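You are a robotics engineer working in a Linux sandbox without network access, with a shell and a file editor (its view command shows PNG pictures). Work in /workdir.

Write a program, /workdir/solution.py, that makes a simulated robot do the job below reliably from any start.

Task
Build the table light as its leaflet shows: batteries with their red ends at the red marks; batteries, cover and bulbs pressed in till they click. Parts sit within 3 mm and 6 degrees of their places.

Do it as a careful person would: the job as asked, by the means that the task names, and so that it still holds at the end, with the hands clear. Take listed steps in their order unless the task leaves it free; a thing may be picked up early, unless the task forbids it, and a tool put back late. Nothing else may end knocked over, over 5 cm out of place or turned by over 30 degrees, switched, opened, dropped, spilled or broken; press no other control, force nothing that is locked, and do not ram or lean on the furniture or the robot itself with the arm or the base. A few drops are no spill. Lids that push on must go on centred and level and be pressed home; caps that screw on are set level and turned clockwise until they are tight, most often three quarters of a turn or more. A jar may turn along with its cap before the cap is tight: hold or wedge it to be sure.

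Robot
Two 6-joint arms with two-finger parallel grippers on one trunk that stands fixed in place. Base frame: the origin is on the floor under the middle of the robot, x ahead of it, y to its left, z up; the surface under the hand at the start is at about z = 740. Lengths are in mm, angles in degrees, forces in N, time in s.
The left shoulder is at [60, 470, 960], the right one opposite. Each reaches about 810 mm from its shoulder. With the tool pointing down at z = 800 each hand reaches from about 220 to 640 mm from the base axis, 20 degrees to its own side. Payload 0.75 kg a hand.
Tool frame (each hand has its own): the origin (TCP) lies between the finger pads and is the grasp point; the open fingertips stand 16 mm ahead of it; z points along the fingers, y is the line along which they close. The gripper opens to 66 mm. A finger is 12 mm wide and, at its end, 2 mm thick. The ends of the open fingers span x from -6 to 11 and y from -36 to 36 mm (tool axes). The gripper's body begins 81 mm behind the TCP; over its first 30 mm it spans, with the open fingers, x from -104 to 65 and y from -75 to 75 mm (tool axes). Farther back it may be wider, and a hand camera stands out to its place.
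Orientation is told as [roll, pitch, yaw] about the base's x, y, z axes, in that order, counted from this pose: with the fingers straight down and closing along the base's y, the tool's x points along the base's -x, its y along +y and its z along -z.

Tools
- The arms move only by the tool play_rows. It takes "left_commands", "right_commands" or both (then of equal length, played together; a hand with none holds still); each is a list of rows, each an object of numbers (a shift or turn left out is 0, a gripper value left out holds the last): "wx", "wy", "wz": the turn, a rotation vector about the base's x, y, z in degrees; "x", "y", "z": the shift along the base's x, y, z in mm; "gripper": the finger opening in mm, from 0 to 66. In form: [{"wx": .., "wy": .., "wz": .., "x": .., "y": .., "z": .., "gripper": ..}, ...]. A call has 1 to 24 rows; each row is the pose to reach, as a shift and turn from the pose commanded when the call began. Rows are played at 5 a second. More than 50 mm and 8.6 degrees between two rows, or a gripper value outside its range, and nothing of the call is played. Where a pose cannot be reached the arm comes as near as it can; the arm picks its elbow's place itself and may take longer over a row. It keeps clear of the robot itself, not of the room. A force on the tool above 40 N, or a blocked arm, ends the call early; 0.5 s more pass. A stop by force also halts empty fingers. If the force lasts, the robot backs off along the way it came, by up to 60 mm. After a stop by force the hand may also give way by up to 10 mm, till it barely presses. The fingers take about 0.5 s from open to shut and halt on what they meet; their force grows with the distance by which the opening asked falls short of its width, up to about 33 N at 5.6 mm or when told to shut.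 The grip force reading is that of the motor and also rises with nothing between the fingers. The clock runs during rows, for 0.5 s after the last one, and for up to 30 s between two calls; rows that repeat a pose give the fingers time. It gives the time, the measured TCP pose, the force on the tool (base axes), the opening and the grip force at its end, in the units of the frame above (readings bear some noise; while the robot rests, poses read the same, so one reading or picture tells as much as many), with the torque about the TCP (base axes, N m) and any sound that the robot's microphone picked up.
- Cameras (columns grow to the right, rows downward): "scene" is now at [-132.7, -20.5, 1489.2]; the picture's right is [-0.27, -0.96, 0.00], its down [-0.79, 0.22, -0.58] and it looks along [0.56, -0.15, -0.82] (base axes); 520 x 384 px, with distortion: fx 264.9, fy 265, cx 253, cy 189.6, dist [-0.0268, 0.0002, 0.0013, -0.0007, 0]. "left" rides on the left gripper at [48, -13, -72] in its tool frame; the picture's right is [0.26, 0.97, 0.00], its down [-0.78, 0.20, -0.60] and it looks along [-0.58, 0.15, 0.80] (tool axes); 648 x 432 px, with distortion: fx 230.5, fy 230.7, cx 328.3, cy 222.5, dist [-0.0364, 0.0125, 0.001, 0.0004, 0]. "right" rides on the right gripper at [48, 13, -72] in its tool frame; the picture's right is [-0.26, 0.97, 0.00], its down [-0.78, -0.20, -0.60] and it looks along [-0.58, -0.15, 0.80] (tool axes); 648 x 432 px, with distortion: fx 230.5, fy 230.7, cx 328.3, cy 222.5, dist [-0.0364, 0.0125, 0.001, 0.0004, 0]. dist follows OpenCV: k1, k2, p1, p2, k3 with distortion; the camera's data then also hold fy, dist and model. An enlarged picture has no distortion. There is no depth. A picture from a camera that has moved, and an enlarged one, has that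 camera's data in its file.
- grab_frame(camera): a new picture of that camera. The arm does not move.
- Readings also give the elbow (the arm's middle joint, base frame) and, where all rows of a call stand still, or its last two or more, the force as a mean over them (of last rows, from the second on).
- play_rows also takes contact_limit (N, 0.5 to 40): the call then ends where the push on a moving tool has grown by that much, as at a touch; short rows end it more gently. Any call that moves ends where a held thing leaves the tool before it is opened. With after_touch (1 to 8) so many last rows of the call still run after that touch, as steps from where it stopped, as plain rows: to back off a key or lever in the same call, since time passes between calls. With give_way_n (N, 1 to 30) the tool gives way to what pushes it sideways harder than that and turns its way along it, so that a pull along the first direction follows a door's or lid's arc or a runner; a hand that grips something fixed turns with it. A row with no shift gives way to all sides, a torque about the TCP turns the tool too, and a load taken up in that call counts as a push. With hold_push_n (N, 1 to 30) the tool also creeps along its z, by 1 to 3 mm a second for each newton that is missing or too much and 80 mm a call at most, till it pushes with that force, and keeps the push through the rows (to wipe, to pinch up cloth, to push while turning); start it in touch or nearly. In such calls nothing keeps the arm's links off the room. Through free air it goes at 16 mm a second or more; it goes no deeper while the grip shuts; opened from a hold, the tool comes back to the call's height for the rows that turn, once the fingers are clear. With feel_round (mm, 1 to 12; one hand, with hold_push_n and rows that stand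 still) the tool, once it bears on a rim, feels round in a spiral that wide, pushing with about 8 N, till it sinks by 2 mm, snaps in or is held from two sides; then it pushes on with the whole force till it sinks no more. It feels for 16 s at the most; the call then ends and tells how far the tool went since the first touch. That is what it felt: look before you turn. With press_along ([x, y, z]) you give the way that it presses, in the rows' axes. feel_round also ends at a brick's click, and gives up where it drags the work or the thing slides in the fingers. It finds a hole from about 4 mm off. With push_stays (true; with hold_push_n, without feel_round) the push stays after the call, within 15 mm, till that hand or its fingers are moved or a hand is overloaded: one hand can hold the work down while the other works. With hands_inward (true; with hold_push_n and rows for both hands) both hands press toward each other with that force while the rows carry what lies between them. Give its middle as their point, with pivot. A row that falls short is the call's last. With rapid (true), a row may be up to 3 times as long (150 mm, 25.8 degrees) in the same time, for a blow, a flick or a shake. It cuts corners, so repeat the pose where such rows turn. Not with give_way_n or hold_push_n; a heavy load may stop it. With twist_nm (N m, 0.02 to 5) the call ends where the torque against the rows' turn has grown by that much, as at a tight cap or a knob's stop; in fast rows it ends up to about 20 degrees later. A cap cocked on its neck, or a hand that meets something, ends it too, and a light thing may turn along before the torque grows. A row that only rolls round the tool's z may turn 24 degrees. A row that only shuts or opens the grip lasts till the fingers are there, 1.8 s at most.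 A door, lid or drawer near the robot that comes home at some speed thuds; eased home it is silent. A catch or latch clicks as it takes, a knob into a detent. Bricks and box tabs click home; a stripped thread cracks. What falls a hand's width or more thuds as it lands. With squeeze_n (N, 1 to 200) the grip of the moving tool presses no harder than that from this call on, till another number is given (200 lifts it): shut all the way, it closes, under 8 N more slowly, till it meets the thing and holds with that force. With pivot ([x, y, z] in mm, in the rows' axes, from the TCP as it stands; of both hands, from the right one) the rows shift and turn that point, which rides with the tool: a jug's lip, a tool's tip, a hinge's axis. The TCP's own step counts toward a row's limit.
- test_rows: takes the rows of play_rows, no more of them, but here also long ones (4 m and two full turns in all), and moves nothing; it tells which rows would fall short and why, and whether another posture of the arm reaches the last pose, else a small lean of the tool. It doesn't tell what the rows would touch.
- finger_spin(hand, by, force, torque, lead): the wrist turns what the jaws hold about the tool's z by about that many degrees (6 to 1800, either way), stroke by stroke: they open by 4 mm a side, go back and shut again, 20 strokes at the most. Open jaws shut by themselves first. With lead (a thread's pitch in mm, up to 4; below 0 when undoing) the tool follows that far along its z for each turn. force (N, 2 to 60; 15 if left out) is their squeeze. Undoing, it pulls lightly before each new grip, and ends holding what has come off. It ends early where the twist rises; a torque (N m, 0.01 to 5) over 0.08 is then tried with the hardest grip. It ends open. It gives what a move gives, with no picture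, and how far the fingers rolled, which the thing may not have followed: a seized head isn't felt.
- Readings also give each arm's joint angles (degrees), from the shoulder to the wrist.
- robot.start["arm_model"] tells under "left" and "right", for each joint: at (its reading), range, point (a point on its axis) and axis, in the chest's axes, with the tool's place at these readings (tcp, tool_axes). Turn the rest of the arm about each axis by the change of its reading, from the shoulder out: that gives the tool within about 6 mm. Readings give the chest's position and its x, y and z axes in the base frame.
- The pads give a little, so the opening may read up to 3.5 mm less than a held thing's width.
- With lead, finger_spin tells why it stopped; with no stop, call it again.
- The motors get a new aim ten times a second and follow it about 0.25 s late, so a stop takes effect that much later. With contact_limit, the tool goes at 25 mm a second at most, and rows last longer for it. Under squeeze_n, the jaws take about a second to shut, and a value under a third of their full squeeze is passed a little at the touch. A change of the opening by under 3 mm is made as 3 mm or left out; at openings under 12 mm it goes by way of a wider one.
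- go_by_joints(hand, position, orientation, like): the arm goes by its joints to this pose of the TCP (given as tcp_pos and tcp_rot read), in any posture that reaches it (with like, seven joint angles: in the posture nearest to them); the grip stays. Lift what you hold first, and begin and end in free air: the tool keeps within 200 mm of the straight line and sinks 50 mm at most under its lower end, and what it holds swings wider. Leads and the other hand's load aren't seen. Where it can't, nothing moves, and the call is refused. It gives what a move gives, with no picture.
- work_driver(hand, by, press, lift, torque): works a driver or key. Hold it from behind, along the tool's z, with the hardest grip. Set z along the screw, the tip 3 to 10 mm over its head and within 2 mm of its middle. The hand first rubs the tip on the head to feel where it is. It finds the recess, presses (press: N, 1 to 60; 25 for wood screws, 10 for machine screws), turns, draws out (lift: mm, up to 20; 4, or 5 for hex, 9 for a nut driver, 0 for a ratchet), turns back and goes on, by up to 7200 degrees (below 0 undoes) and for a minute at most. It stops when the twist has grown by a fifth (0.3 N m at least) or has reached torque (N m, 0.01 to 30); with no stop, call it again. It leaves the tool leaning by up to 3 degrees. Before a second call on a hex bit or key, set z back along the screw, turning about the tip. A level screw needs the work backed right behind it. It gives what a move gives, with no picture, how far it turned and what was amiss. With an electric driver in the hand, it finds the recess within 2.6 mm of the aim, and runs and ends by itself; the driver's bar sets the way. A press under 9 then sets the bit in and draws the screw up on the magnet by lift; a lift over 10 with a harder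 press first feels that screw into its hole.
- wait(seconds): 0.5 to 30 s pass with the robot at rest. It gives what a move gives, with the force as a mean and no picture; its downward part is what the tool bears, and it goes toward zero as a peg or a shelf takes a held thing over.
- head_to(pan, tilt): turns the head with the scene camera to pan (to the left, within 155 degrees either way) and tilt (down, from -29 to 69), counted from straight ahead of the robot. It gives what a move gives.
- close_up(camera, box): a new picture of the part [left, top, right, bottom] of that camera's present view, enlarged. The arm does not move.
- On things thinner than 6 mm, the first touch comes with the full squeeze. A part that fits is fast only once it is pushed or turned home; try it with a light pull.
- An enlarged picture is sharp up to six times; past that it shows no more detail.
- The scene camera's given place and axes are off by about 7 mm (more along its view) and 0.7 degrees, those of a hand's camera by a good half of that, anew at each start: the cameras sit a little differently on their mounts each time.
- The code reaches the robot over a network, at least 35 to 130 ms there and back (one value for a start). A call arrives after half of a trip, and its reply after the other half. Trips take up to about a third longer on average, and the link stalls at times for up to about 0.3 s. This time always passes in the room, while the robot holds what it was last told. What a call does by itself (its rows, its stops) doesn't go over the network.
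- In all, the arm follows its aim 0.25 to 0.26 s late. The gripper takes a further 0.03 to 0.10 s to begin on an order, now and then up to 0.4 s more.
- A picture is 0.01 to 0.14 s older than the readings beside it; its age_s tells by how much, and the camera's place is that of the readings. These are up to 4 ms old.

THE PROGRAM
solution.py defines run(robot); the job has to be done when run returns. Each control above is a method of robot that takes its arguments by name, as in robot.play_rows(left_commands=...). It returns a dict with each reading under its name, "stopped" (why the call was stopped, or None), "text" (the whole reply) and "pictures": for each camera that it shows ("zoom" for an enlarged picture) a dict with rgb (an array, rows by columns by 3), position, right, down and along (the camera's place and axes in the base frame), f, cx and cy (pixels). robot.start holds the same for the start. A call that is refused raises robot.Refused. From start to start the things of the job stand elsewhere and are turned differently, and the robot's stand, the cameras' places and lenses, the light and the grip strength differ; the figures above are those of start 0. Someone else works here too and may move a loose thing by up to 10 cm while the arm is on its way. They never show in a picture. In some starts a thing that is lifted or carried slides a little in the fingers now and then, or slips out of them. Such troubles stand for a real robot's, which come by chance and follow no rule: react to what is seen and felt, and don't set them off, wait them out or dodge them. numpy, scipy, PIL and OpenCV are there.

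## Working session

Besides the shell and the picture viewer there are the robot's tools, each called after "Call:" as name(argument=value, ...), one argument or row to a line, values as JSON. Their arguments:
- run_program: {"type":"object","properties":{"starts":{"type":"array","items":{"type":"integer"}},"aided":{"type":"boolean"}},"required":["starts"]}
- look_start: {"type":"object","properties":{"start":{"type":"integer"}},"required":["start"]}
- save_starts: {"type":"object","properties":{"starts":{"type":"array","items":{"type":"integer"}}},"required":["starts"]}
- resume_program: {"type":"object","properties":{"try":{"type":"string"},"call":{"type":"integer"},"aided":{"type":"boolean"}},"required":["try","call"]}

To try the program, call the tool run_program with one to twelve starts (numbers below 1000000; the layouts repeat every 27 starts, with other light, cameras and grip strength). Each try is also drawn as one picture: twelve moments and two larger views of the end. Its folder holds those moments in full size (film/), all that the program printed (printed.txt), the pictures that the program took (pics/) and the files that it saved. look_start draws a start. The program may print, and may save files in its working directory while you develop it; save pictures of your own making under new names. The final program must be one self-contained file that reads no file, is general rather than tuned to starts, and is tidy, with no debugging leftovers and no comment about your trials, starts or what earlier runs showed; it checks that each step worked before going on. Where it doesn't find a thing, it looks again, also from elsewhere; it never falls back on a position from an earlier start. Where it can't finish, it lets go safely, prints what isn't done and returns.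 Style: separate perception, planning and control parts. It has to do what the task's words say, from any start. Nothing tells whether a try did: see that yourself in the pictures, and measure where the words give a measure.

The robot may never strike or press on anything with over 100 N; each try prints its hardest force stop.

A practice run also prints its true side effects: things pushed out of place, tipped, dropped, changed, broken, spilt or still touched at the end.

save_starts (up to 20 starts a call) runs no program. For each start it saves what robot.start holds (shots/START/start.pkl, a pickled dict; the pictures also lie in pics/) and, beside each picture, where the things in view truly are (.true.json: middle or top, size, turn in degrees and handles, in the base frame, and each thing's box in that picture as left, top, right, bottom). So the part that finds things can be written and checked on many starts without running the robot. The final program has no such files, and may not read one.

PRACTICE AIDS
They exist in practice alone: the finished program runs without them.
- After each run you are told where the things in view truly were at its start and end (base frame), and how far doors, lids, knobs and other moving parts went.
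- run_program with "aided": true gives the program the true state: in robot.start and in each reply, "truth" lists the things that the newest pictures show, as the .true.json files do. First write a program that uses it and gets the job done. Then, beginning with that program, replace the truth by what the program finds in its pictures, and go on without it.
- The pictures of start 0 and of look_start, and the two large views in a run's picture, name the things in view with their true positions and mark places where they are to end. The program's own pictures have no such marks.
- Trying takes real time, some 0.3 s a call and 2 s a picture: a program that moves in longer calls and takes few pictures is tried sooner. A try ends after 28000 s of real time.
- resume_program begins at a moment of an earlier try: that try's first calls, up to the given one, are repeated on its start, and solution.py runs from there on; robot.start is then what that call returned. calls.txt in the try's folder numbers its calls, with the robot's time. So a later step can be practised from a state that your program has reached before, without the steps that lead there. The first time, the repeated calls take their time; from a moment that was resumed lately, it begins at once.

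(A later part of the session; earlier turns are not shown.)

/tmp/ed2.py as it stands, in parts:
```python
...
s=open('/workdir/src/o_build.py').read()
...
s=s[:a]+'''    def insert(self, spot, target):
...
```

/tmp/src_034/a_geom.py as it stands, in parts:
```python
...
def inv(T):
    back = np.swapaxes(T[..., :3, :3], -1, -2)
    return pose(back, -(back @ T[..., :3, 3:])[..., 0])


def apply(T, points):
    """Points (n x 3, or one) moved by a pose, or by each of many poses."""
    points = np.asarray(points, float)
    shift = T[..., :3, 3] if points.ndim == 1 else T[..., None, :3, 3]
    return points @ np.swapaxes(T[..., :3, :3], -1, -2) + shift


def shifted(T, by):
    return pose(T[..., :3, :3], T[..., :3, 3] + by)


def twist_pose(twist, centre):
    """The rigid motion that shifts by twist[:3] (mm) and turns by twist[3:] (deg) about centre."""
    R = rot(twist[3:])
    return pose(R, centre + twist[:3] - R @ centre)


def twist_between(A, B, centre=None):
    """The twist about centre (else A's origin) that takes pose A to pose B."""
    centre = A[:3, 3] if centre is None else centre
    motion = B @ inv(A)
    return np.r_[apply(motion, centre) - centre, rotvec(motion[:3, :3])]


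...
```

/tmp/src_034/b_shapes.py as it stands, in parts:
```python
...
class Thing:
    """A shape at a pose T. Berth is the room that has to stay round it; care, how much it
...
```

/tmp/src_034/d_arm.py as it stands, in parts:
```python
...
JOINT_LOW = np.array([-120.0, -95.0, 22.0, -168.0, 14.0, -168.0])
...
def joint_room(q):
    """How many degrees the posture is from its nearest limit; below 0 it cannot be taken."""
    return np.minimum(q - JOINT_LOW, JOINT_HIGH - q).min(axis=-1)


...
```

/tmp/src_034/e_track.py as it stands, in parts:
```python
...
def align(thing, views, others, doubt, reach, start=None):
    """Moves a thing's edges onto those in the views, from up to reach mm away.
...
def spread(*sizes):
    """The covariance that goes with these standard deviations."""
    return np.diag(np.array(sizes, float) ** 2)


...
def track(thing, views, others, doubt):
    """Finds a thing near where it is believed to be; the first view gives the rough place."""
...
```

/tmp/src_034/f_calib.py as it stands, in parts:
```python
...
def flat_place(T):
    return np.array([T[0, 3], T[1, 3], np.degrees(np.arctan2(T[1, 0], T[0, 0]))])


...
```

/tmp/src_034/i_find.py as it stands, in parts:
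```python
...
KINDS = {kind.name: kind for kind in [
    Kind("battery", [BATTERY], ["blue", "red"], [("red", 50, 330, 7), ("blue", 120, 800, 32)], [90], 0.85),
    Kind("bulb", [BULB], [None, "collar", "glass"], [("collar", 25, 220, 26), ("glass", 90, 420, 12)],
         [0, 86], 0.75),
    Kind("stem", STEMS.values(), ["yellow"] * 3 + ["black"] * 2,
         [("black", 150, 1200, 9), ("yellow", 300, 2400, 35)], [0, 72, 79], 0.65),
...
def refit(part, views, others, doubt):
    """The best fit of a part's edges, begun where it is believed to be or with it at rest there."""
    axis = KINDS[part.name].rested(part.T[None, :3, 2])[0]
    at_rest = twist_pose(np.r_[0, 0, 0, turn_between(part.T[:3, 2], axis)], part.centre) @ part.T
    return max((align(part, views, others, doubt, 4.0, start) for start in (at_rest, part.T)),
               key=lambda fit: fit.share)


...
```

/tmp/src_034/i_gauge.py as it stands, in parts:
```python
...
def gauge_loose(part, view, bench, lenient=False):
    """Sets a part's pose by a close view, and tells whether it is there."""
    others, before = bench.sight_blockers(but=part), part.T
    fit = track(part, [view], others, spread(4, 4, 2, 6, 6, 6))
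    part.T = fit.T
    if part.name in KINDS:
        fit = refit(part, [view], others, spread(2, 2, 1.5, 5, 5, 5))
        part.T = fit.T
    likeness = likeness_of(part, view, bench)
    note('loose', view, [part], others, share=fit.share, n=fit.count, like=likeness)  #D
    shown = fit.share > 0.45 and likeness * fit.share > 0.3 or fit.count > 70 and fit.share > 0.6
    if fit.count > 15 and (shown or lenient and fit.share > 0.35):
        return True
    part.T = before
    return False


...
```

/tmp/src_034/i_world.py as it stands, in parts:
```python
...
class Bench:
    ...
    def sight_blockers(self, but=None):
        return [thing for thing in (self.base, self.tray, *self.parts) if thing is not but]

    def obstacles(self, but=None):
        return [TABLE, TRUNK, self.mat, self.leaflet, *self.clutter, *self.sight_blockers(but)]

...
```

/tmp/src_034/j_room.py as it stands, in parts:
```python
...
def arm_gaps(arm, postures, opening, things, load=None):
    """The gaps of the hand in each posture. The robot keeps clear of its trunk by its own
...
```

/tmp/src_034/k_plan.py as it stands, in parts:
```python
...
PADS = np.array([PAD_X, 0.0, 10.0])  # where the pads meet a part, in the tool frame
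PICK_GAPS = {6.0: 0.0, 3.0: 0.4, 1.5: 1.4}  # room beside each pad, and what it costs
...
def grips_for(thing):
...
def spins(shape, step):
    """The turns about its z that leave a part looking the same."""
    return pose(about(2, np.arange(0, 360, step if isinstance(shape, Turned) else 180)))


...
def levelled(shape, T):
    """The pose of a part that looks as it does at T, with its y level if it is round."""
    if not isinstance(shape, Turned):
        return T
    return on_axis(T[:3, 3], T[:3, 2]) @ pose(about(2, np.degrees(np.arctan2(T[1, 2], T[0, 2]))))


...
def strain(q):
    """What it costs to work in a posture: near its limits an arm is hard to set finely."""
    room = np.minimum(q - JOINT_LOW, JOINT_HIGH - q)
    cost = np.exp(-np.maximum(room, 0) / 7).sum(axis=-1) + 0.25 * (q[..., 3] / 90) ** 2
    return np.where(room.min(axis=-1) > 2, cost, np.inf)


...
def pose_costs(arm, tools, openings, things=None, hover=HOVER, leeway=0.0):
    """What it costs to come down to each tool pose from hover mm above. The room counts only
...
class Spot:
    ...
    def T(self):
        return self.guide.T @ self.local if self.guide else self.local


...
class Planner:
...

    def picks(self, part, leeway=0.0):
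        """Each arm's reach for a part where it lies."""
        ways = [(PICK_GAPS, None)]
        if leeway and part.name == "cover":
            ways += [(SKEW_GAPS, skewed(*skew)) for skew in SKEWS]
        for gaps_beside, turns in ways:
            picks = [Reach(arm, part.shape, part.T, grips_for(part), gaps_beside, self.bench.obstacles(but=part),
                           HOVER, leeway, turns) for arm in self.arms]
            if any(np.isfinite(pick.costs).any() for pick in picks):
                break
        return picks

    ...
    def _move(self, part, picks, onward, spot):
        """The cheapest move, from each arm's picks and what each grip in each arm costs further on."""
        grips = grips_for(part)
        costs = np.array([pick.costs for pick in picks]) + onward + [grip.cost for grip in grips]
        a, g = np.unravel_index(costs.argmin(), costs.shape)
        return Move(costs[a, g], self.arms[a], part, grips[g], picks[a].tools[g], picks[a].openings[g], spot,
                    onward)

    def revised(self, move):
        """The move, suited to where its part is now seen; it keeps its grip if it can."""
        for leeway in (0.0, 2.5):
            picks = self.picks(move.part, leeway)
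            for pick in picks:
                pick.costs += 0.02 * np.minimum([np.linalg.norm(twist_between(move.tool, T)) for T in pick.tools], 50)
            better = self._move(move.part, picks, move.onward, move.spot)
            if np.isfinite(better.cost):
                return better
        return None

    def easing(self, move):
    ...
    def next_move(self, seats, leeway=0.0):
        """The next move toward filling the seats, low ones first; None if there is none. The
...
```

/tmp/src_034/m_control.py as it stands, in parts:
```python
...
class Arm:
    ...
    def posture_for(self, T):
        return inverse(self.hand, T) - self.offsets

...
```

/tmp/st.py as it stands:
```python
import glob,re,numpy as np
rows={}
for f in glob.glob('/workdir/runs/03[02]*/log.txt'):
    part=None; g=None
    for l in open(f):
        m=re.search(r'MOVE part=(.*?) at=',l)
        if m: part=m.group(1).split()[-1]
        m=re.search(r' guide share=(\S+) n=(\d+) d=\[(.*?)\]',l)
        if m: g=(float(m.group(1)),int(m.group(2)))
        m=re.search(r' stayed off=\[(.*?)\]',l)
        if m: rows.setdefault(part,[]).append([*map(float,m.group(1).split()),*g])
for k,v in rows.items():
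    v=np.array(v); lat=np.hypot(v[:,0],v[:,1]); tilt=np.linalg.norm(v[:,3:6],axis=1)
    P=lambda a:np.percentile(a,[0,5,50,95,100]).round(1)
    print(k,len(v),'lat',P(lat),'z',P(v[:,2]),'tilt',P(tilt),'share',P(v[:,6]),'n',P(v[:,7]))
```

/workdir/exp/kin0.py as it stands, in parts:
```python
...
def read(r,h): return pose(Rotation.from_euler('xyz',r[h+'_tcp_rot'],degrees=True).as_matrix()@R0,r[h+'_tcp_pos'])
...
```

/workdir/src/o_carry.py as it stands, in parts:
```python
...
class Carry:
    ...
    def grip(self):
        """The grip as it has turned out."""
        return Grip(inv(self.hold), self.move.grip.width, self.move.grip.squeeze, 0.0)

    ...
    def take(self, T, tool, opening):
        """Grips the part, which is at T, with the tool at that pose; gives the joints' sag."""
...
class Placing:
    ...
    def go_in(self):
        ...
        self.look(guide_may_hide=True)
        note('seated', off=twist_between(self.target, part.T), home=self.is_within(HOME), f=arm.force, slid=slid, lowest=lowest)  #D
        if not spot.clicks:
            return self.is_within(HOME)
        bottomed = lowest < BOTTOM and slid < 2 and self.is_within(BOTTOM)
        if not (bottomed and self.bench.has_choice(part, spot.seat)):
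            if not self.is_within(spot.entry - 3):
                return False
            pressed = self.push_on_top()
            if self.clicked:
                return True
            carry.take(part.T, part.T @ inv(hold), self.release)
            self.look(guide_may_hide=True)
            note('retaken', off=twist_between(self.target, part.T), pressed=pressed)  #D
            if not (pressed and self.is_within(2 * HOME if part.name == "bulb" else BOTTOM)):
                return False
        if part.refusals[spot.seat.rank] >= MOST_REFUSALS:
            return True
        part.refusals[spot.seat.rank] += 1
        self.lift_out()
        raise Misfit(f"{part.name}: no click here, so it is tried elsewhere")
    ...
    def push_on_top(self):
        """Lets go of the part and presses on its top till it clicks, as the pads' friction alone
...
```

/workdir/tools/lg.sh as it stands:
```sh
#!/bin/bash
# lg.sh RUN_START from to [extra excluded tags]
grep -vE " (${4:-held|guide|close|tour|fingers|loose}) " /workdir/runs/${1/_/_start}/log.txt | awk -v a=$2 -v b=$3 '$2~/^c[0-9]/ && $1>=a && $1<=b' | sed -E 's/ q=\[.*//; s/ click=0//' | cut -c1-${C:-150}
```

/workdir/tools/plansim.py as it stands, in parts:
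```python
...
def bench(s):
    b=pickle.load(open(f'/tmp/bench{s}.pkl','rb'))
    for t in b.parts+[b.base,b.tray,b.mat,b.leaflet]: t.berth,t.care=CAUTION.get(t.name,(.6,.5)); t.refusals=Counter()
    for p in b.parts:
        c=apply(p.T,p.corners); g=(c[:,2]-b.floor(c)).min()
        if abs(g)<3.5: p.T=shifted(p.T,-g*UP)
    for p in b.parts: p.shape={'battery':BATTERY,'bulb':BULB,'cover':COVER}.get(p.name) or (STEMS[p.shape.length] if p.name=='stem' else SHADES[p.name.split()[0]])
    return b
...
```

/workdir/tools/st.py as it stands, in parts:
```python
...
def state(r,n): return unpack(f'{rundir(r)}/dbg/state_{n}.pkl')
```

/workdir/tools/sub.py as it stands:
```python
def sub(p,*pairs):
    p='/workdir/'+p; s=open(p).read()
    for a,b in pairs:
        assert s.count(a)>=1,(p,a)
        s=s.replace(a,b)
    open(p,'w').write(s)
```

```bash
cd /workdir && sed -n 150,242p src/e_track.py && grep -n "def refit" -A22 src/i_find.py && cat tools/st.py tools/ps.sh
```

```text
    The edges are sought within span mm, and offsets are told as shares of that."""
    span = max(2.0, span * view.scale(centre))
    pixels, normal, offset, merit = find_edges(view, rows, span)
    slope = np.c_[normal, -((pixels - view.centre) * normal).sum(axis=1) / view.f]
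    slope = slope @ view.T[:3, :3].T * view.scale(rows[:, :3])[:, None] / span
    return np.c_[slope, np.radians(np.cross(rows[:, :3] - centre, slope))], offset / span, merit


class Fit:
    """The outcome of an alignment: the pose T, the information on its twist about centre,
    and what share of how many edge samples were found where they belong."""

    def __init__(self, T, centre, info, share, count):
        self.T, self.centre, self.info, self.share, self.count = T, centre, info, share, count


def align(thing, views, others, doubt, reach, start=None):
    """Moves a thing's edges onto those in the views, from up to reach mm away.
    Doubt is the covariance of its twist about its centre; start is a better first guess."""
    centre, prior = thing.centre, np.linalg.inv(doubt)
    twist = np.zeros(6) if start is None else twist_between(thing.T, start, centre)
    finest = max(0.6, 2.0 / max(view.scale(centre) for view in views))
    rounds = 1 + int(np.ceil(np.log(max(reach / finest, 1.0)) / 0.5))
    info, share, count = np.zeros((6, 6)), 0.0, 0
    for span in [*np.geomspace(max(reach, finest), finest, rounds), finest]:
        T = twist_pose(twist, centre) @ thing.T
        seen = [(view, visible_edges(view, thing.shape, T, others)) for view in views]
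        terms = [edge_terms(view, rows, span, centre + twist[:3]) for view, rows in seen if len(rows)]
        if not terms:
            return Fit(thing.T, centre, np.zeros((6, 6)), 0.0, 0)
        J, offset, merit = (np.concatenate(part) for part in zip(*terms))
        step = np.zeros(6)
        for width in (1.0, 0.6, 0.4, 0.35):
            weight = 2.5 * merit / (1 + ((offset - J @ step) / width) ** 2) ** 2
            info = J.T @ (weight[:, None] * J)
            step = np.linalg.solve(info + prior, J.T @ (weight * offset) - prior @ twist)
        twist = np.r_[twist[:3] + step[:3], rotvec(rot(step[3:]) @ rot(twist[3:]))]
        count = len(offset)
        share = float(np.mean((merit > 0) & (np.abs(offset - J @ step) < 0.65)))
    return Fit(twist_pose(twist, centre) @ thing.T, centre + twist[:3], info, share, count)


def spread(*sizes):
    """The covariance that goes with these standard deviations."""
    return np.diag(np.array(sizes, float) ** 2)


def slide(view, rows, radius, blur, most=150):
    """Tries the edge samples at all shifts within radius pixels, on the picture blurred by so
    many pixels. Gives the best score (about 0 to 1) and its shift."""
    if len(rows) < 12:
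        return 0.0, np.zeros(2)
    rows = rows[::1 + len(rows) // most]
    pixels, normal = edge_pixels(view, rows)
    lo = np.clip(pixels.min(axis=0) - radius - 4 * blur, 0, view.size - 8).astype(int)
    hi = np.clip(pixels.max(axis=0) + radius + 4 * blur, lo + 8, view.size).astype(int)
    shrink = max(1, int(blur / 1.5))
    part = cv2.resize(view.blurred()[lo[1]:hi[1], lo[0]:hi[0]], None, fx=1 / shrink, fy=1 / shrink,
                      interpolation=cv2.INTER_AREA)
    part = cv2.GaussianBlur(np.log(part + BLACK_LEVEL), (0, 0), 0.85 * blur / shrink)
    k = int(np.ceil(radius / blur))
    shifts = np.mgrid[-k:k + 1, -k:k + 1].reshape(2, -1).T * blur
    shifts = shifts[np.linalg.norm(shifts, axis=1) <= radius + 0.5 * blur]
    places = (pixels[:, None] + shifts - lo + 0.5) / shrink - 0.5
    dx, dy = (sample(cv2.Sobel(part, cv2.CV_32F, *order, scale=0.375 * blur / shrink), places)
              for order in ((1, 0), (0, 1)))
    nx, ny = normal.astype(np.float32).T[:, :, None, None]
    across = edge_strength(dx * nx + dy * ny, rows[:, 9:])
    along = np.abs(edge_strength(dy * nx - dx * ny, rows[:, 9:]))
    strength = np.maximum(across - along, 0.0)
    score = (strength / (strength + 0.12)).mean(axis=0)
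    return float(score.max()), shifts[score.argmax()]


def slide_pose(view, thing, T, others, radius, blur):
    """The score and the pose of a thing that is slid across the line of sight by up to radius mm."""
    centre = apply(T, thing.middle)
    scale = view.scale(centre)
    rows = visible_edges(view, thing.shape, T, others)
    score, shift = slide(view, rows, radius * scale, max(1.0, blur * scale))
    swing = np.cross(unit(centre - view.eye), unit(view.ray(view.project(centre) + shift)))
    return score, twist_pose(np.r_[0, 0, 0, np.degrees(swing)], view.eye) @ T


def track(thing, views, others, doubt):
    """Finds a thing near where it is believed to be; the first view gives the rough place."""
    sight = unit(thing.centre - views[0].eye)
    across = np.eye(3) - np.outer(sight, sight)
    radius = 2.5 * np.sqrt(np.linalg.eigvalsh(across @ doubt[:3, :3] @ across)[-1])
    swing = np.radians(2 * np.sqrt(np.linalg.eigvalsh(doubt[3:, 3:])[-1])) * thing.reach
    blur = max(radius / 12, 0.8)
    start = slide_pose(views[0], thing, thing.T, others, radius, blur)[1] if radius > 3 else None
    return align(thing, views, others, doubt, max(3.0, 2 * blur, min(swing / 2, 9.0)), start)
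190:def refit(part, views, others, doubt):
191-    """The best fit of a part's edges, begun where it is believed to be or with it at rest there."""
192-    axis = KINDS[part.name].rested(part.T[None, :3, 2])[0]
193-    at_rest = twist_pose(np.r_[0, 0, 0, turn_between(part.T[:3, 2], axis)], part.centre) @ part.T
194-    return max((align(part, views, others, doubt, 4.0, start) for start in (at_rest, part.T)),
195-               key=lambda fit: fit.share)
196-
197-
198-class Search:
199-    """Looks for loose parts in a set of views."""
200-
201-    def __init__(self, bench, views):
202-        self.bench, self.chance = bench, np.random.default_rng(0)
203-        scenery = (bench.tray, bench.base, bench.leaflet)
204-        self.paintings = [Painting(view, *bench.swatches(), scenery) for view in views]
205-        for painting in self.paintings:
206-            painting.blank(bench.base, bench.base.shape.solids[1:])
207-            for part in bench.parts:
208-                painting.blank(part)
209-
210-    def find(self, kind, wanted):
211-        """Adds up to so many parts of the kind to the bench, and gives them."""
212-        found, doubtful = [], []
exec(open('/workdir/tools/show.py').read().replace("__name__=='__main__'","False"))
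def state(r,n): return unpack(f'{rundir(r)}/dbg/state_{n}.pkl')
#!/bin/bash
# plansim on many starts, two at a time
cd /workdir; printf '%s\n' "$@" | timeout 570 xargs -P2 -I{} sh -c 'OMP_NUM_THREADS=1 python3 tools/plansim.py {} > /tmp/ps{}.txt 2>&1'; for s in "$@"; do cat /tmp/ps$s.txt | grep -v '^ *$'; done
```

```bash
cd /workdir && cat src/m_control.py && sed -n 1,110p src/n_scout.py
```

```text
# ======================================================================================
# Control, part 1: moving a soft arm
# ======================================================================================

# A joint rests short of its aim, by LAG_UP after it went up and by LAG_DOWN after it went down.
LAG_UP = np.array([0.25, -0.35, -0.05, 0.25, 0.2, 0.4])
LAG_DOWN = np.array([-0.3, -1.6, -1.2, -0.2, -0.2, -0.35])
STIFFNESS = np.array([3.5, 3.8, 4.5, 1.0, 2.2, 0.5])  # N m for a degree
PLAY = LAG_UP - LAG_DOWN
AIM_JITTER = 0.3  # mm by which the motors' aim is off anew with each shift
RANDOM = np.random.default_rng(0)


class Trouble(Exception):
    """A step did not go as planned."""


def insist(action):
    """Does something that one stop must not leave undone."""
    try:
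        action()
    except Trouble:
        action()


class Backlash:
    """Many guesses at how far each joint's aim may lead or trail it before the joint moves."""

    def __init__(self, lag, slack, count=400):
        scatter = RANDOM.normal(size=(3, count, 6))
        self.width = PLAY * np.exp(0.25 * scatter[0])
        self.lead = lag + self.width * np.clip((1 - slack) / 2 + 0.2 * scatter[1], 0, 1) + 0.06 * scatter[2]

    def follows(self, lag, count=None):
        """How far the joints move, by each of so many guesses, when their aim is lag ahead."""
        return lag - np.clip(lag, self.lead[:count] - self.width[:count], self.lead[:count])

    def learn(self, lag, moved, jitter):
        """Keeps the guesses that explain how the joints moved."""
        self.lead += 0.02 * RANDOM.standard_t(3, size=self.lead.shape)
        self.width *= np.exp(0.02 * RANDOM.normal(size=self.lead.shape))
        errors = self.follows(lag + jitter * RANDOM.normal(size=(8, *self.lead.shape))) - moved
        for j, weight in enumerate(((1 + (errors / 0.07) ** 2) ** -3).sum(axis=0).T):
            kept = RANDOM.choice(len(weight), len(weight), p=weight / weight.sum())
            self.lead[:, j], self.width[:, j] = self.lead[kept, j], self.width[kept, j]


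class Arm:
    """One arm: what it reads, what it is told, and where that truly puts the tool."""

    def __init__(self, robot, hand, calibration):
        self.robot, self.hand, self.calibration = robot, hand, calibration
        self.take(robot.start)
        self.lens = robot.start["pictures"][hand]
        self.said_mount = inv(forward(hand, self.q)) @ said_pose(self.lens)
        self.aim, self.slack, self.opening = self.q.copy(), np.zeros(6), FULL_OPENING
        self.clicked, self.load, self.backlash = False, None, None
        self.misses, self.astray = [], False  # tool poses at which work failed; whether the aim is in doubt

    def take(self, reply):
        self.reply, self.q = reply, read_posture(reply, self.hand)
        self.width, self.squeeze = reply[self.hand + "_width"], reply[self.hand + "_finger_force"]
        self.force = np.array(reply[self.hand + "_ft_force"], float)

    @property
    def offsets(self):
        return self.calibration.offsets(self.hand)

    @property
    def mount(self):
        return self.said_mount @ self.calibration.mount_error(self.hand)

    @property
    def tool(self):
        return self.tool_at(self.q)

    def tool_at(self, q):
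        return forward(self.hand, q + self.offsets)

    def posture_for(self, T):
        return inverse(self.hand, T) - self.offsets

    def view_from(self, T):
        """A stand-in for the view that the open hand's camera would have with the tool at T."""
        return View(self.lens["rgb"], 1.1 * self.lens["f"], (self.lens["cx"], self.lens["cy"]), T @ self.mount,
                    finger_blinds(self.mount, FULL_OPENING))

    def reset_to(self, q):
        """Goes to a posture by the robot's own way, which leaves no doubt about the aim."""
        T = forward(self.hand, q)
        turn = Rotation.from_matrix(T[:3, :3] @ TOOL_DOWN).as_euler("xyz", degrees=True)
        before = self.q
        self.call("go_by_joints", hand=self.hand, position=T[:3, 3].tolist(), orientation=turn.tolist(),
                  like=np.insert(q, 2, 0.0).tolist())
        self.aim, self.slack, self.astray = np.array(q, float), np.clip(self.q - before, -1, 1), False

    def call(self, control, **arguments):
        """Has the robot move. Raises Trouble if it refuses, is stopped or falls short."""
        try:
            self.take(getattr(self.robot, control)(**arguments))
        except self.robot.Refused as refusal:
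            raise Trouble(f"the {self.hand} arm refused: {refusal}") from None
        heard = str(self.reply.get("heard"))
        self.clicked = "snap" in heard or "click" in heard or self.clicked and "pop" not in heard
        note('heard', what=self.reply['heard']) if 'heard' in self.reply else None  #D
        fault = self.reply["stopped"] or next((key for key in self.reply if "out of reach" in key), None)
        if fault:
            self.aim, self.slack, self.astray = self.q.copy(), np.zeros(6), True
            raise Trouble(f"the {self.hand} arm stopped: {fault}")

    def play(self, aims, opening=None, **options):
        """Plays one row for each aim."""
        self.opening = self.opening if opening is None else float(np.clip(opening, 0, FULL_OPENING))
        for first in range(0, len(aims), 24):
            part, origin = aims[first:first + 24], forward(self.hand, self.aim)
            rows = [dict(zip(("x", "y", "z", "wx", "wy", "wz"), twist_between(origin, T).tolist()))
                    for T in forward(self.hand, np.array(part))]
            if opening is not None:
                rows = [dict(row, gripper=self.opening) for row in rows]
            self.call("play_rows", **{self.hand + "_commands": rows}, **options)
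            for aim in part:
                self.slack = np.clip(self.slack + 2 * (aim - self.aim) / PLAY, -1, 1)
                self.aim = np.array(aim)

    def follow(self, postures, opening=None, speed=44.0, rest=0):
        """Moves through the postures at up to speed mm a row, aiming ahead by the joints' lag."""
        slack, aims, at = self.slack, [], self.q
        for goal in postures:
            for q in in_steps(self.hand, [at, goal], speed, 7.0 * speed / 44)[1:]:
                slack = np.clip(slack + 3 * (q - at) / PLAY, -1, 1)
                aims.append(q + LAG_DOWN + (slack + 1) / 2 * PLAY)
                at = q
            aims.append(aims[-1])
        aims = in_steps(self.hand, [self.aim, *aims[:-1]], *((140, 24) if speed > 50 else (49, 8.4)))[1:]
        self.play([*aims, *[aims[-1]] * rest], opening, **({"rapid": True} if speed > 50 else {}))

    @property
    def sag(self):
        """How far the aim is off the joints in free air, apart from their play."""
        return self.aim - self.q - self.slack * PLAY / 2

    def glide(self, T, step=10.0, sag=None, **options):
        """Moves the tool straight to T, at step mm a row, aiming as far off as the joints now sag."""
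        twist, sag = twist_between(self.tool, T), self.sag if sag is None else sag
        count = int(max(np.linalg.norm(twist[:3]) / step, np.linalg.norm(twist[3:]) / 5)) + 1
        slack, at, aims = self.slack, self.q, []
        for k in range(1, count + 1):
            q = self.posture_for(twist_pose(twist * k / count, self.tool[:3, 3]) @ self.tool)
            slack = np.clip(slack + (q - at) / 0.08, -1, 1)
            aims.append(q + sag + slack * PLAY / 2)
            at = q
        self.play([*in_steps(self.hand, [self.aim, *aims], 49, 8.4)[1:], aims[-1]], **options)
        self.backlash = Backlash(self.aim - self.q, self.slack)

    def creep(self, point, goal):
        """Shifts the aim once, so that a point of the tool is likely to come nearest to the goal.
        A shift without a turn is what the arm makes most surely."""
        origin, centre = forward(self.hand, self.aim), apply(self.tool, point)
        moves = jacobian(self.hand, self.q + self.offsets, centre)[:3]
        turns = np.linalg.inv(jacobian(self.hand, self.aim, origin[:3, 3]))[:, :3]
        jitter = AIM_JITTER * RANDOM.normal(size=(24, 3)) @ turns.T
        miss = shift = goal - centre
        for scatter in (5, 2, 0.6, 0.2):
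            shifts = np.vstack([shift, shift + scatter * RANDOM.normal(size=(150, 3))])
            lag = (self.aim - self.q + shifts @ turns.T)[:, None]
            made = self.backlash.follows(lag + jitter, len(jitter))
            onward = self.backlash.follows(lag - made - 3 * turns[:, 2], len(jitter))
            cost = (miss - made @ moves.T) ** 2 @ (1, 1, 0.12) + (onward @ moves.T + 3 * UP) ** 2 @ (0.3, 0.3, 0.02)
            shift = shifts[(cost.mean(axis=1) + 0.0005 * (shifts ** 2).sum(axis=1)).argmin()]
        count, before = int(np.linalg.norm(shift) / 8) + 1, self.q
        self.play([inverse(self.hand, shifted(origin, shift * k / count)) for k in [*range(1, count + 1), count]])
        self.backlash.learn(self.aim - before, self.q - before, AIM_JITTER * np.linalg.norm(turns, axis=1))
        note('~creep', hand=self.hand, miss=miss, shift=shift, left=goal - apply(self.tool, point), dq=self.q - before, lag=self.aim - self.q)  #D

    def close_in(self, point, goal, tolerance, up=UP):
        """Lowers a point of the tool to the goal in ever smaller steps, till it is within the
        tolerance of it sideways or is held up. Gives how far it stays above."""
        free, over = self.force @ up, np.inf
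        for k in range(9):
            off, before = apply(self.tool, point) - goal, over
            over, aside = off @ up, np.linalg.norm(np.cross(off, up))
            held_up = self.force @ up - free > (6 if k > 1 else 11) and before - over < 1.5
            if over < 1.3 and aside < tolerance * (1 + k / 8) or held_up or k > 5 and over > 4:
                break
            self.creep(point, goal + max(0.45 * over - 1, over - 12, 0) * up)
        note('close', k=k, off=apply(self.tool, point) - goal)  #D
        return (apply(self.tool, point) - goal) @ up

    def come_down(self, point, goal, tolerance, up=UP):
        """Closes in on the goal, and then overcomes what friction still keeps the tool above it.
        Gives how far it stays above."""
        free = self.force @ up
        over = self.close_in(point, goal, tolerance, up)
        for _ in range(3):
            if 2 < over < 8 and self.force @ up - free < 5:
                self.play([self.lowered(self.aim, over)] * 2)
                over = (apply(self.tool, point) - goal) @ up
        return over

    def lowered(self, aim, by):
        return aim + self.posture_for(shifted(self.tool, -by * UP)) - self.q

    def press(self, aim, point, newtons, stir=0.0):
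        """Presses straight down at a point of the tool, from the aim at which it just touches.
        The aim then goes round in a spiral, up to stir mm wide."""
        J = jacobian(self.hand, self.q + self.offsets, apply(self.tool, point))
        aims = list(np.linspace(self.aim, aim - newtons * np.degrees(J[2]) / 1000 / STIFFNESS, 4)[1:])
        widths = stir * np.array([0.4, 0.5, 0.6, 0.7, 0.8, 0.9, 1, 1, 1, 1, 1, 1, 0.5, 0] if stir else [0])
        shifts = widths[:, None] * about(2, 60 * np.arange(len(widths)))[:, 0]
        self.play(aims + list(inverse(self.hand, shifted(forward(self.hand, aims[-1]), shifts))))

    def relax(self, sag):
        """Takes the load off the tool and leaves it where it is."""
        insist(lambda: self.play(np.linspace(self.aim, self.q + sag, 4)[1:]))
        self.slack = np.zeros(6)

    def set_opening(self, opening, **options):
        insist(lambda: self.play([self.aim] * 3, opening, **options))


# ======================================================================================
# Control, part 2: looking round the bench
# ======================================================================================

ROOF = block("roof", (150, 760), (-700, 700), (700, 882))
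# Where a hand looks at its side of the bench: (x from the middle of the mat, distance, lean).
SIDE_STOPS = [(0, 330, 20), (110, 290, 30), (-130, 290, 30), (0, 300, 35)]
BASE_STOPS = [(260, 45), (230, 55)]
HEAD_POSES = [(0, 52), (-7, 47), (7, 57)]


class Crew:
    """Both arms and the cameras. One arm works at a time, while the other is parked."""

    def __init__(self, robot):
        self.calibration = Calibration()
        self.eyes = Eyes(robot, self.calibration)
        self.arms = [Arm(robot, hand, self.calibration) for hand in SIDE]

    def travel(self, arm, goal, things, opening=None):
        self.park(things, but=arm)
        way, room = route(arm, goal, things, max(arm.width, opening or 0), arm.load)
        note('travel', goal=goal.round(), room=room, n=len(way)) if room < 3 else None  #D
        arm.follow(way, opening, speed=90 if arm.load is None else 44, rest=3)
        note('~travel', hand=arm.hand, q=arm.q, goal=goal, lag=arm.aim - arm.q, slack=arm.slack)  #D

    def park(self, things, but=None):
        for arm in self.arms:
            goal, speed = (PARKED, 90) if arm.load is None else (READY, 44)
            if arm is not but and np.abs(arm.q - goal).max() > 10:
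                arm.follow(route(arm, goal, things, arm.width, arm.load)[0], speed=speed)

    def back_off(self, arm):
        """After a stop, lifts the hand clear and makes sure of its aim again."""
        for _ in range(3):
            if arm.astray:
                with suppress(Trouble):
                    arm.follow([raised(arm, arm.q, np.clip(TABLE_Z + 190 - arm.tool[2, 3], 25, 110))], speed=20)
                    arm.reset_to(raised(arm, arm.q, 8))

    def retire(self, arm, bench):
        """Parks an arm; what it still holds is set down on its mat first."""
        self.back_off(arm)
        if arm.load is not None:
            mat = bench.tray if arm.hand == "left" else bench.mat
            load = apply(arm.tool, arm.load)
            above = shifted(arm.tool, apply(mat.T, (-90, -115, 60)) - (*load.mean(axis=0)[:2], load[:, 2].min()))
            self.travel(arm, arm.posture_for(above), bench.obstacles())
            arm.glide(shifted(above, -50 * UP), 8)
            arm.set_opening(FULL_OPENING)
            arm.load = None
        self.park(bench.obstacles(), but=next(other for other in self.arms if other is not arm))


class Scout:
    """Finds out what is where."""

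    def __init__(self, crew):
        self.crew, self.calibration, self.eyes = crew, crew.calibration, crew.eyes
        self.bench, self.marks, self.views = None, [], []

    def survey(self):
        """Maps the bench, calibrates the arms on it and reads the leaflet; gives the leaflet's steps."""
        for arm in self.crew.arms:
            arm.reset_to(PARKED)
        steps = None
        for pan, tilt in HEAD_POSES:
            self.eyes.aim_head(pan, tilt)
            if self.bench is None:
                self._map_bench()
            if self.bench is not None:
                steps = self._read_leaflet()
            if steps:
                break
        else:
            raise Trouble("the base, the mats or the leaflet cannot be made out")
        self.bench.seats = [seat for step in steps for seat in step]
        self._tour(self.crew.arms, calibrating=True)
        self.marks = []
        self._search()
        Search(self.bench, self.views[:1]).find_clutter()
        return steps

    def _map_bench(self):
        view = self.eyes.overview()
        found = [find_base(view, BASE)]
        if found[0][0] is None:
            return
        y, aside = found[0][0].T[1, 3], np.arange(190, 350, 60)
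        found += [find_mat(view, "tray", TRAY, y + aside), find_mat(view, "mat", MAT, y - aside)]
        wide = self.eyes.from_head([(x, y, z) for x, z in ((590, TABLE_Z), (900, 1020)) for y in (-420, 400)])
        leaflet, leaflet_fit = find_leaflet(wide)
        note('wide', wide, [leaflet] if leaflet else [])  #D
        if leaflet is None or any(thing is None for thing, _ in found):
            return
        for thing, fit in found:
            self.calibration.add_landmark(thing.name, thing.T)
            self.calibration.sight(view, thing.name, fit)
        self.calibration.solve()
        self.marks, self.views = [thing for thing, _ in found], [view]
        self.bench = Bench(*self.marks, leaflet)
        self.leaflet_seen = (wide, inv(wide.T) @ leaflet_fit.T)

    def _read_leaflet(self):
        wide, seen = self.leaflet_seen
        leaflet = self.bench.leaflet
        leaflet.T = self.calibration.camera(wide.source) @ seen
        view = self.eyes.from_head(apply(leaflet.T, [(0, y, z) for y in (-215, 215) for z in (-5, 300)]))
```

```bash
cd /workdir && cat > /tmp/e1.py <<'EOF'
exec(open('/workdir/tools/sub.py').read())
sub('src/i_gauge.py',
('''    others, before = bench.sight_blockers(but=part), part.T
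    fit = track(part, [view], others, spread(4, 4, 2, 6, 6, 6))
    part.T = fit.T
    if part.name in KINDS:
        fit = refit(part, [view], others, spread(2, 2, 1.5, 5, 5, 5))
        part.T = fit.T
    likeness''',
'''    others, before, doubt = bench.sight_blockers(but=part), part.T, spread(4, 4, 2, 6, 6, 6)
    fits = [track(part, [view], others, doubt), align(part, [view], others, doubt, 4.0)]
    if part.name in KINDS:
        fits = [refit(Thing(part.name, part.shape, fit.T), [view], others, spread(2, 2, 1.5, 5, 5, 5)) for fit in fits]
    fit = fits[fits[1].share * min(fits[1].count, 40) > (fits[0].share + 0.05) * min(fits[0].count, 40)]
    part.T = fit.T
    likeness'''))
sub('src/k_plan.py',
('''    cost = np.exp(-np.maximum(room, 0) / 7).sum(axis=-1) + 0.25 * (q[..., 3] / 90) ** 2
''','''    cost = np.exp(-np.maximum(room, 0) / 7).sum(axis=-1) + 0.25 * (q[..., 3] / 90) ** 2
    cost += 2.5 * np.exp(-np.maximum(q[..., 2] - JOINT_LOW[2], 0) / 7)  # a stretched arm has no reach to spare
'''))
sub('src/o_carry.py',
('''            pressed = self.push_on_top()
            if self.clicked:
                return True
            carry.take(part.T, part.T @ inv(hold), self.release)
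''','''            grasp, spot_held = arm.tool, apply(inv(hold), PADS)
            pressed = self.push_on_top()
            if self.clicked:
                return True
            carry.take(part.T, shifted(grasp, apply(part.T, spot_held) - apply(grasp, PADS)), self.release)
'''))
EOF
python3 /tmp/e1.py && sed -n 1,60p src/b_shapes.py | grep -n "class Thing" -A30; grep -n "class Thing" -A45 src/b_shapes.py
```

```text
203:class Thing:
204-    """A shape at a pose T. Berth is the room that has to stay round it; care, how much it
205-    matters to leave more; credit, how surely it is there; refusals, how often it would not click
206-    in seats of each rank."""
207-
208-    def __init__(self, name, shape, T, berth=None, care=None):
209-        self.name, self.shape, self.T = name, shape, T
210-        usual = CAUTION.get(name, (0.6, 0.5))
211-        self.berth, self.care = (usual[0] if berth is None else berth), (usual[1] if care is None else care)
212-        corners = np.vstack([solid.corners for solid in shape.solids])
213-        self.middle = (corners.min(axis=0) + corners.max(axis=0)) / 2
214-        self.reach = np.linalg.norm(corners - self.middle, axis=1).max()
215-        self.corners, self.credit, self.refusals = corners, 1.0, Counter()
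216-
217-    @property
218-    def centre(self):
219-        return apply(self.T, self.middle)
220-
221-    @property
222-    def top(self):
223-        return np.r_[self.centre[:2], apply(self.T, self.corners)[:, 2].max()]
224-
225-    def distance(self, points):
226-        return self.shape.distance(apply(inv(self.T), points))
```

```bash
cd /workdir && ls runs/034_start72/dbg | grep state | head; C=170 tools/lg.sh 034_72 0 75 | tail -32
```

```text
state_105.pkl
state_133.pkl
state_152.pkl
state_215.pkl
state_311.pkl
state_51.pkl
1 c13 5s wide 
2 c14 5s leaflet reading=(('red', 'yellow', 'green', 'purple', 'blue'), [60.0, 80.0, 100.0, 80.0, 60.0])
33 c35 39s travel goal=[40 56 38 -34 111 -88] room=2.39 n=3
37 c38 46s travel goal=[69 25 89 -52 58 -124] room=-4.92 n=1
53 c48 58s search missing={} doubtful=yellow[ 417. -216.]0.51 bulb[517. 115.]0.55 bulb[585. 304.]0.52 bulb[497. 350.]0.35
57 c51 94s search missing={} doubtful=yellow[ 417. -216.]0.51 bulb[517. 115.]0.55 bulb[585. 304.]0.52 bulb[497. 350.]0.34
60 c54 107s dragfrom share=0.87 d=[-0.2 0.1 0.7 0.1 0.1 -0.1] at=[531.7 -54 11.5] to=[402 -24.4 86.5]
70 c63 117s grip miss=[0.5 -0.1 -0.7 -0.7 0.9 -0.2] width=21.60 f=[-2.7 -2.4 3.0] ff=29.00
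71 c65 126s dragged off=[2.7 -2.3 2.1 -0.2 -0.1 -0.5] f=[-4.3 -4.2 -1.3] w=21.80
72 c79 134s base share=0.88 place=[405.6 -21.5 82.1]
73 c79 134s MOVE part=battery at=[656 347 755] arm=left cost=1.15 to=[433 -22 779] seat=True
```

```bash
cd /workdir && C=170 tools/lg.sh 034_72 73 110 | head -30
```

```text
73 c79 134s MOVE part=battery at=[656 347 755] arm=left cost=1.15 to=[433 -22 779] seat=True
77 c81 138s inspect d=[-0.8 1.7 0.0 1.2 0.2 -0.3] over=-0.90 grip=[0.0 90 0.0] w=14.00 open=26.00 cost=1.19
88 c90 149s grip miss=[1.1 -1.3 2.7 -0.1 -0.7 0.7] width=12.70 f=[-9.1 1.3 3.5] ff=29.30
101 c99 164s lined miss=[-0.1 -0.1 10.0 0.3 -0.1 -0.2] f=[1.4 -1.7 1.7]
103 c101 166s enter N=3.00 miss=[-0.7 0.4 5.2 0.2 0.0 -0.3] f=[-1.3 0.9 2.8]
104 c102 167s heard what=snap
105 c102 167s press N=5.84 miss=[-0.1 0.4 1.0 0.5 0.3 -0.3] f=[-5.3 5.9 7.5] click=1 w=12.70
106 c105 172s MOVE part=battery at=[675 149 755] arm=left cost=6.51 to=[403 262 774] seat=False
110 c107 176s inspect d=[1.0 2.4 -0.2 1.3 0.2 1.3] over=0.13 grip=[0.0 -70 0.0] w=14.00 open=20.00 cost=10.28
```

```bash
cd /workdir && cat tools/show.py | head -40; cat > /tmp/t72.py <<'EOF'
exec(open('/workdir/tools/st.py').read())
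import time
b=state('034_72',105)
P=b.planner; seats=[s for s in b.steps[0] if s.part is None]
t=time.time(); m=P.next_move(seats); print(time.time()-t, m.cost, m.grip.width, m.opening, m.arm.posture_for(m.tool).round())
part=m.part; T0=part.T.copy()
for d in ([1,2.4,-0.2,1.3,0.2,1.3],[3,3,0,0,0,3],[3,-2,0,0,0,-4],[6,0,0,0,0,0]):
    part.T=twist_pose(np.array(d,float),apply(T0,part.middle))@T0
    t=time.time(); r=P.revised(m); print(d, round(time.time()-t,1), r and (round(r.cost,2), r.grip.width, r.opening, r.arm.posture_for(r.tool).round()))
EOF
python3 /tmp/t72.py
```

```text
"""show.py RUN n1 n2 ...: overlays of noted views -> v/a.png"""
exec(open('/workdir/tools/lib.py').read())
def unpack(fn):
    class U(pickle.Unpickler):
        def persistent_load(s,k): return None if k.startswith('_N') else eval(k,globals())
    return U(open(fn,'rb')).load()
def rundir(r): return (_g.glob(f"/workdir/runs/{r}")+_g.glob(f"/workdir/runs/{r}".replace("_","_start"))+_g.glob(f"/workdir/runs/{r}*"))[0]
def noted(r,n): return unpack(_g.glob(f'{rundir(r)}/dbg/{int(n):04d}_*.pkl')[0])
if __name__=='__main__':
    ims=[]; r=sys.argv[1]; W=int(os.environ.get('W',500))
    for n in sys.argv[2:]:
        if '_' in n: r=n; continue
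        D=noted(r,n); v=D['view']; v.rgb=np.clip((v.rgb/255.)**.75*265,0,255).astype(np.uint8)
        im=draw(v,[] if os.environ.get('RAW') else [visible_edges(v,t.shape,t.T,[o for o in D['others'] if o.name!=t.name or t.name=='stem' and np.linalg.norm(o.centre-t.centre)>15]) for t in D['things']],W/v.size[0]); cv2.putText(im,n,(3,14),0,.5,(0,0,255),1); ims.append(im)
    sheet(ims,min(len(ims),max(1,1500//W)))
def stream(fn):
    with open(fn,'rb') as f:
        while True:
            try: yield pickle.load(f)
            except EOFError: return
1.7063908576965332 6.649637870329041 50.2 62.2 [ 38.  68.  47. -58.  42.  84.]
[1, 2.4, -0.2, 1.3, 0.2, 1.3] 0.1 None
[3, 3, 0, 0, 0, 3] 0.1 None
[3, -2, 0, 0, 0, -4] 0.1 (np.float64(7.35), 50.2, np.float64(62.2), array([ 37.,  67.,  49., -59.,  37.,  82.]))
[6, 0, 0, 0, 0, 0] 0.1 None
```

```bash
cd /workdir && cat > /tmp/e2.py <<'EOF'
exec(open('/workdir/tools/sub.py').read())
sub('src/k_plan.py',
('''    def picks(self, part, leeway=0.0):
        """Each arm's reach for a part where it lies."""
        ways = [(PICK_GAPS, None)]
''','''    def picks(self, part, leeway=0.0, step=10):
        """Each arm's reach for a part where it lies; grips are tried all round it, step degrees apart."""
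        ways = [(PICK_GAPS, spins(part.shape, step))]
'''),
('''        for leeway in (0.0, 2.5):
            picks = self.picks(move.part, leeway)
            for pick in picks:
                pick.costs += 0.02 * np.minimum([np.linalg.norm(twist_between(move.tool, T)) for T in pick.tools], 50)
            better = self._move(move.part, picks, move.onward, move.spot)
            if np.isfinite(better.cost):
                return better
        return None
''','''        options = []
        for leeway, step in ((0.0, 10), (0.0, 2.5), (2.5, 2.5)):
            picks = self.picks(move.part, leeway, step)
            for pick in picks:
                change = [np.linalg.norm(twist_between(move.tool, T)) for T in pick.tools]
                pick.costs += 0.02 * np.minimum(change, 50) + 0.6 * leeway
            options.append(self._move(move.part, picks, move.onward, move.spot))
            if options[-1].cost < move.cost + 1.5:
                break
        return min((option for option in options if np.isfinite(option.cost)), key=lambda o: o.cost, default=None)
'''))
EOF
python3 /tmp/e2.py && MAXBAD=12 tools/build.sh 4800 && python3 /tmp/t72.py
```

```text
1.6133716106414795 6.649637870329041 50.2 62.2 [ 38.  68.  47. -58.  42.  84.]
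[1, 2.4, -0.2, 1.3, 0.2, 1.3] 0.5 (np.float64(12.05), 14.0, np.float64(17.0), array([ 28.,  65.,  46.,  -3.,  37., 125.]))
[3, 3, 0, 0, 0, 3] 0.5 (np.float64(11.89), 14.0, np.float64(17.0), array([ 28.,  65.,  46.,  -3.,  36., 127.]))
[3, -2, 0, 0, 0, -4] 0.1 (np.float64(7.35), 50.2, np.float64(62.2), array([ 37.,  67.,  49., -59.,  37.,  82.]))
[6, 0, 0, 0, 0, 0] 0.5 (np.float64(10.29), 14.0, np.float64(20.0), array([ 31.,  68.,  39., -20.,  43., 138.]))
```

```bash
cd /workdir && cat > /tmp/t72b.py <<'EOF'
exec(open('/workdir/tools/st.py').read())
b=state('034_72',105)
P=b.planner; seats=[s for s in b.steps[0] if s.part is None]
m=P.next_move(seats); part=m.part; T0=part.T.copy(); arm=m.arm
print(part.centre, part.T[:3,2], P.bench.tray.centre, flat_place(P.bench.tray.T))
part.T=twist_pose(np.array([1,2.4,-0.2,1.3,0.2,1.3],float),apply(T0,part.middle))@T0
gs=grips_for(part)
for g in gs[-2:]:
    tools=levelled(part.shape,part.T)@spins(part.shape,2.5)@g.T
    things=P.bench.obstacles(but=part)
    c0=pose_costs(arm,tools,62.2); c1=pose_costs(arm,tools,62.2,things); c2=pose_costs(arm,tools,62.2,things,leeway=2.5)
    q=arm.posture_for(tools)
    for i in range(len(tools)):
        if tools[i,2,2]<0.05 and joint_room(q[i])>-3:
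            room=arm_gaps(arm,q[i][None],62.2,things)[0]
            print(i*2.5, q[i].round(1), round(np.degrees(np.arccos(-tools[i,2,2]))), c0[i].round(2), c1[i].round(2), c2[i].round(2), things[room.argmin()].name, room.min().round(1))
print(m.onward.round(1))
EOF
python3 /tmp/t72b.py
```

```text
[675.32 148.78 754.91] [-0.16  0.99  0.  ] [507.   259.44 753.5 ] [507.   259.44  -0.22]
287.5 [ 41.1  73.3  52.6 -99.1  48.8 -58.1] 73 inf inf inf table -54.0
290.0 [ 40.9  72.3  52.7 -95.6  47.3 -61.1] 70 inf inf inf table -53.7
292.5 [ 40.6  71.4  52.7 -91.8  46.  -64.5] 68 inf inf inf table -54.2
295.0 [ 40.3  70.7  52.4 -87.6  44.9 -68.2] 65 inf inf inf table -53.6
297.5 [ 40.   70.   51.9 -83.2  44.  -72.3] 63 inf inf inf table -50.0
300.0 [ 39.7  69.5  51.1 -78.6  43.3 -76.6] 60 inf inf inf table -43.3
302.5 [ 39.4  69.2  50.1 -73.7  43.  -81.3] 58 inf inf inf table -36.5
305.0 [ 39.   69.   48.9 -68.6  42.9 -86.1] 55 inf inf inf table -29.6
307.5 [ 38.6  69.   47.3 -63.5  43.3 -91. ] 53 inf inf inf table -22.6
310.0 [ 38.2  69.1  45.5 -58.4  44.1 -96. ] 50 inf inf inf table -15.6
312.5 [  37.8   69.4   43.3  -53.3   45.3 -100.9] 48 inf inf inf bulb -9.3
315.0 [  37.3   70.    40.7  -48.4   46.9 -105.7] 45 inf inf inf bulb -9.1
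317.5 [  36.9   70.9   37.5  -43.7   49.1 -110.4] 43 inf inf inf bulb -10.0
320.0 [  36.4   72.3   33.6  -39.2   51.8 -114.9] 40 inf inf inf bulb -3.6
287.5 [ 40.9  72.5  52.7 -98.7  48.6 121.2] 73 inf inf inf table -24.3
290.0 [ 40.7  71.6  52.7 -95.   47.2 118. ] 70 inf inf inf table -20.2
292.5 [ 40.4  70.8  52.5 -91.1  45.9 114.4] 68 inf inf inf table -16.0
295.0 [ 40.1  70.2  52.  -86.9  44.8 110.6] 65 inf inf inf table -11.7
297.5 [ 39.8  69.6  51.3 -82.4  43.9 106.4] 63 inf inf inf tray -8.3
300.0 [ 39.5  69.3  50.4 -77.6  43.3 101.9] 60 inf inf inf tray -8.3
302.5 [ 39.1  69.   49.2 -72.6  43.1  97.1] 58 inf inf inf tray -6.1
305.0 [ 38.7  68.9  47.7 -67.5  43.2  92.2] 55 inf inf inf tray -1.8
307.5 [ 38.3  69.   46.  -62.3  43.7  87.2] 53 inf inf inf tray 2.1
310.0 [ 37.9  69.3  43.8 -57.2  44.6  82.1] 50 inf inf inf tray 2.1
312.5 [ 37.4  69.9  41.3 -52.1  46.   77.2] 48 inf inf inf tray 2.1
315.0 [ 37.   70.7  38.3 -47.2  47.8  72.3] 45 inf inf inf tray 2.2
317.5 [ 36.5  71.9  34.6 -42.5  50.3  67.6] 43 inf inf inf tray 2.2
[[inf 4.6 4.6 4.7 4.9 4.9 5.1 5.  5.  5.1 4.8 4.8 4.9 5.1 4.9 4.7 4.6 inf 4.6 inf 4.8 inf 4.8 4.8 4.8 4.8 4.8 4.4]
 [inf inf inf inf inf inf inf inf inf inf inf inf inf inf inf inf inf inf inf inf inf inf inf inf inf inf inf inf]]
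```

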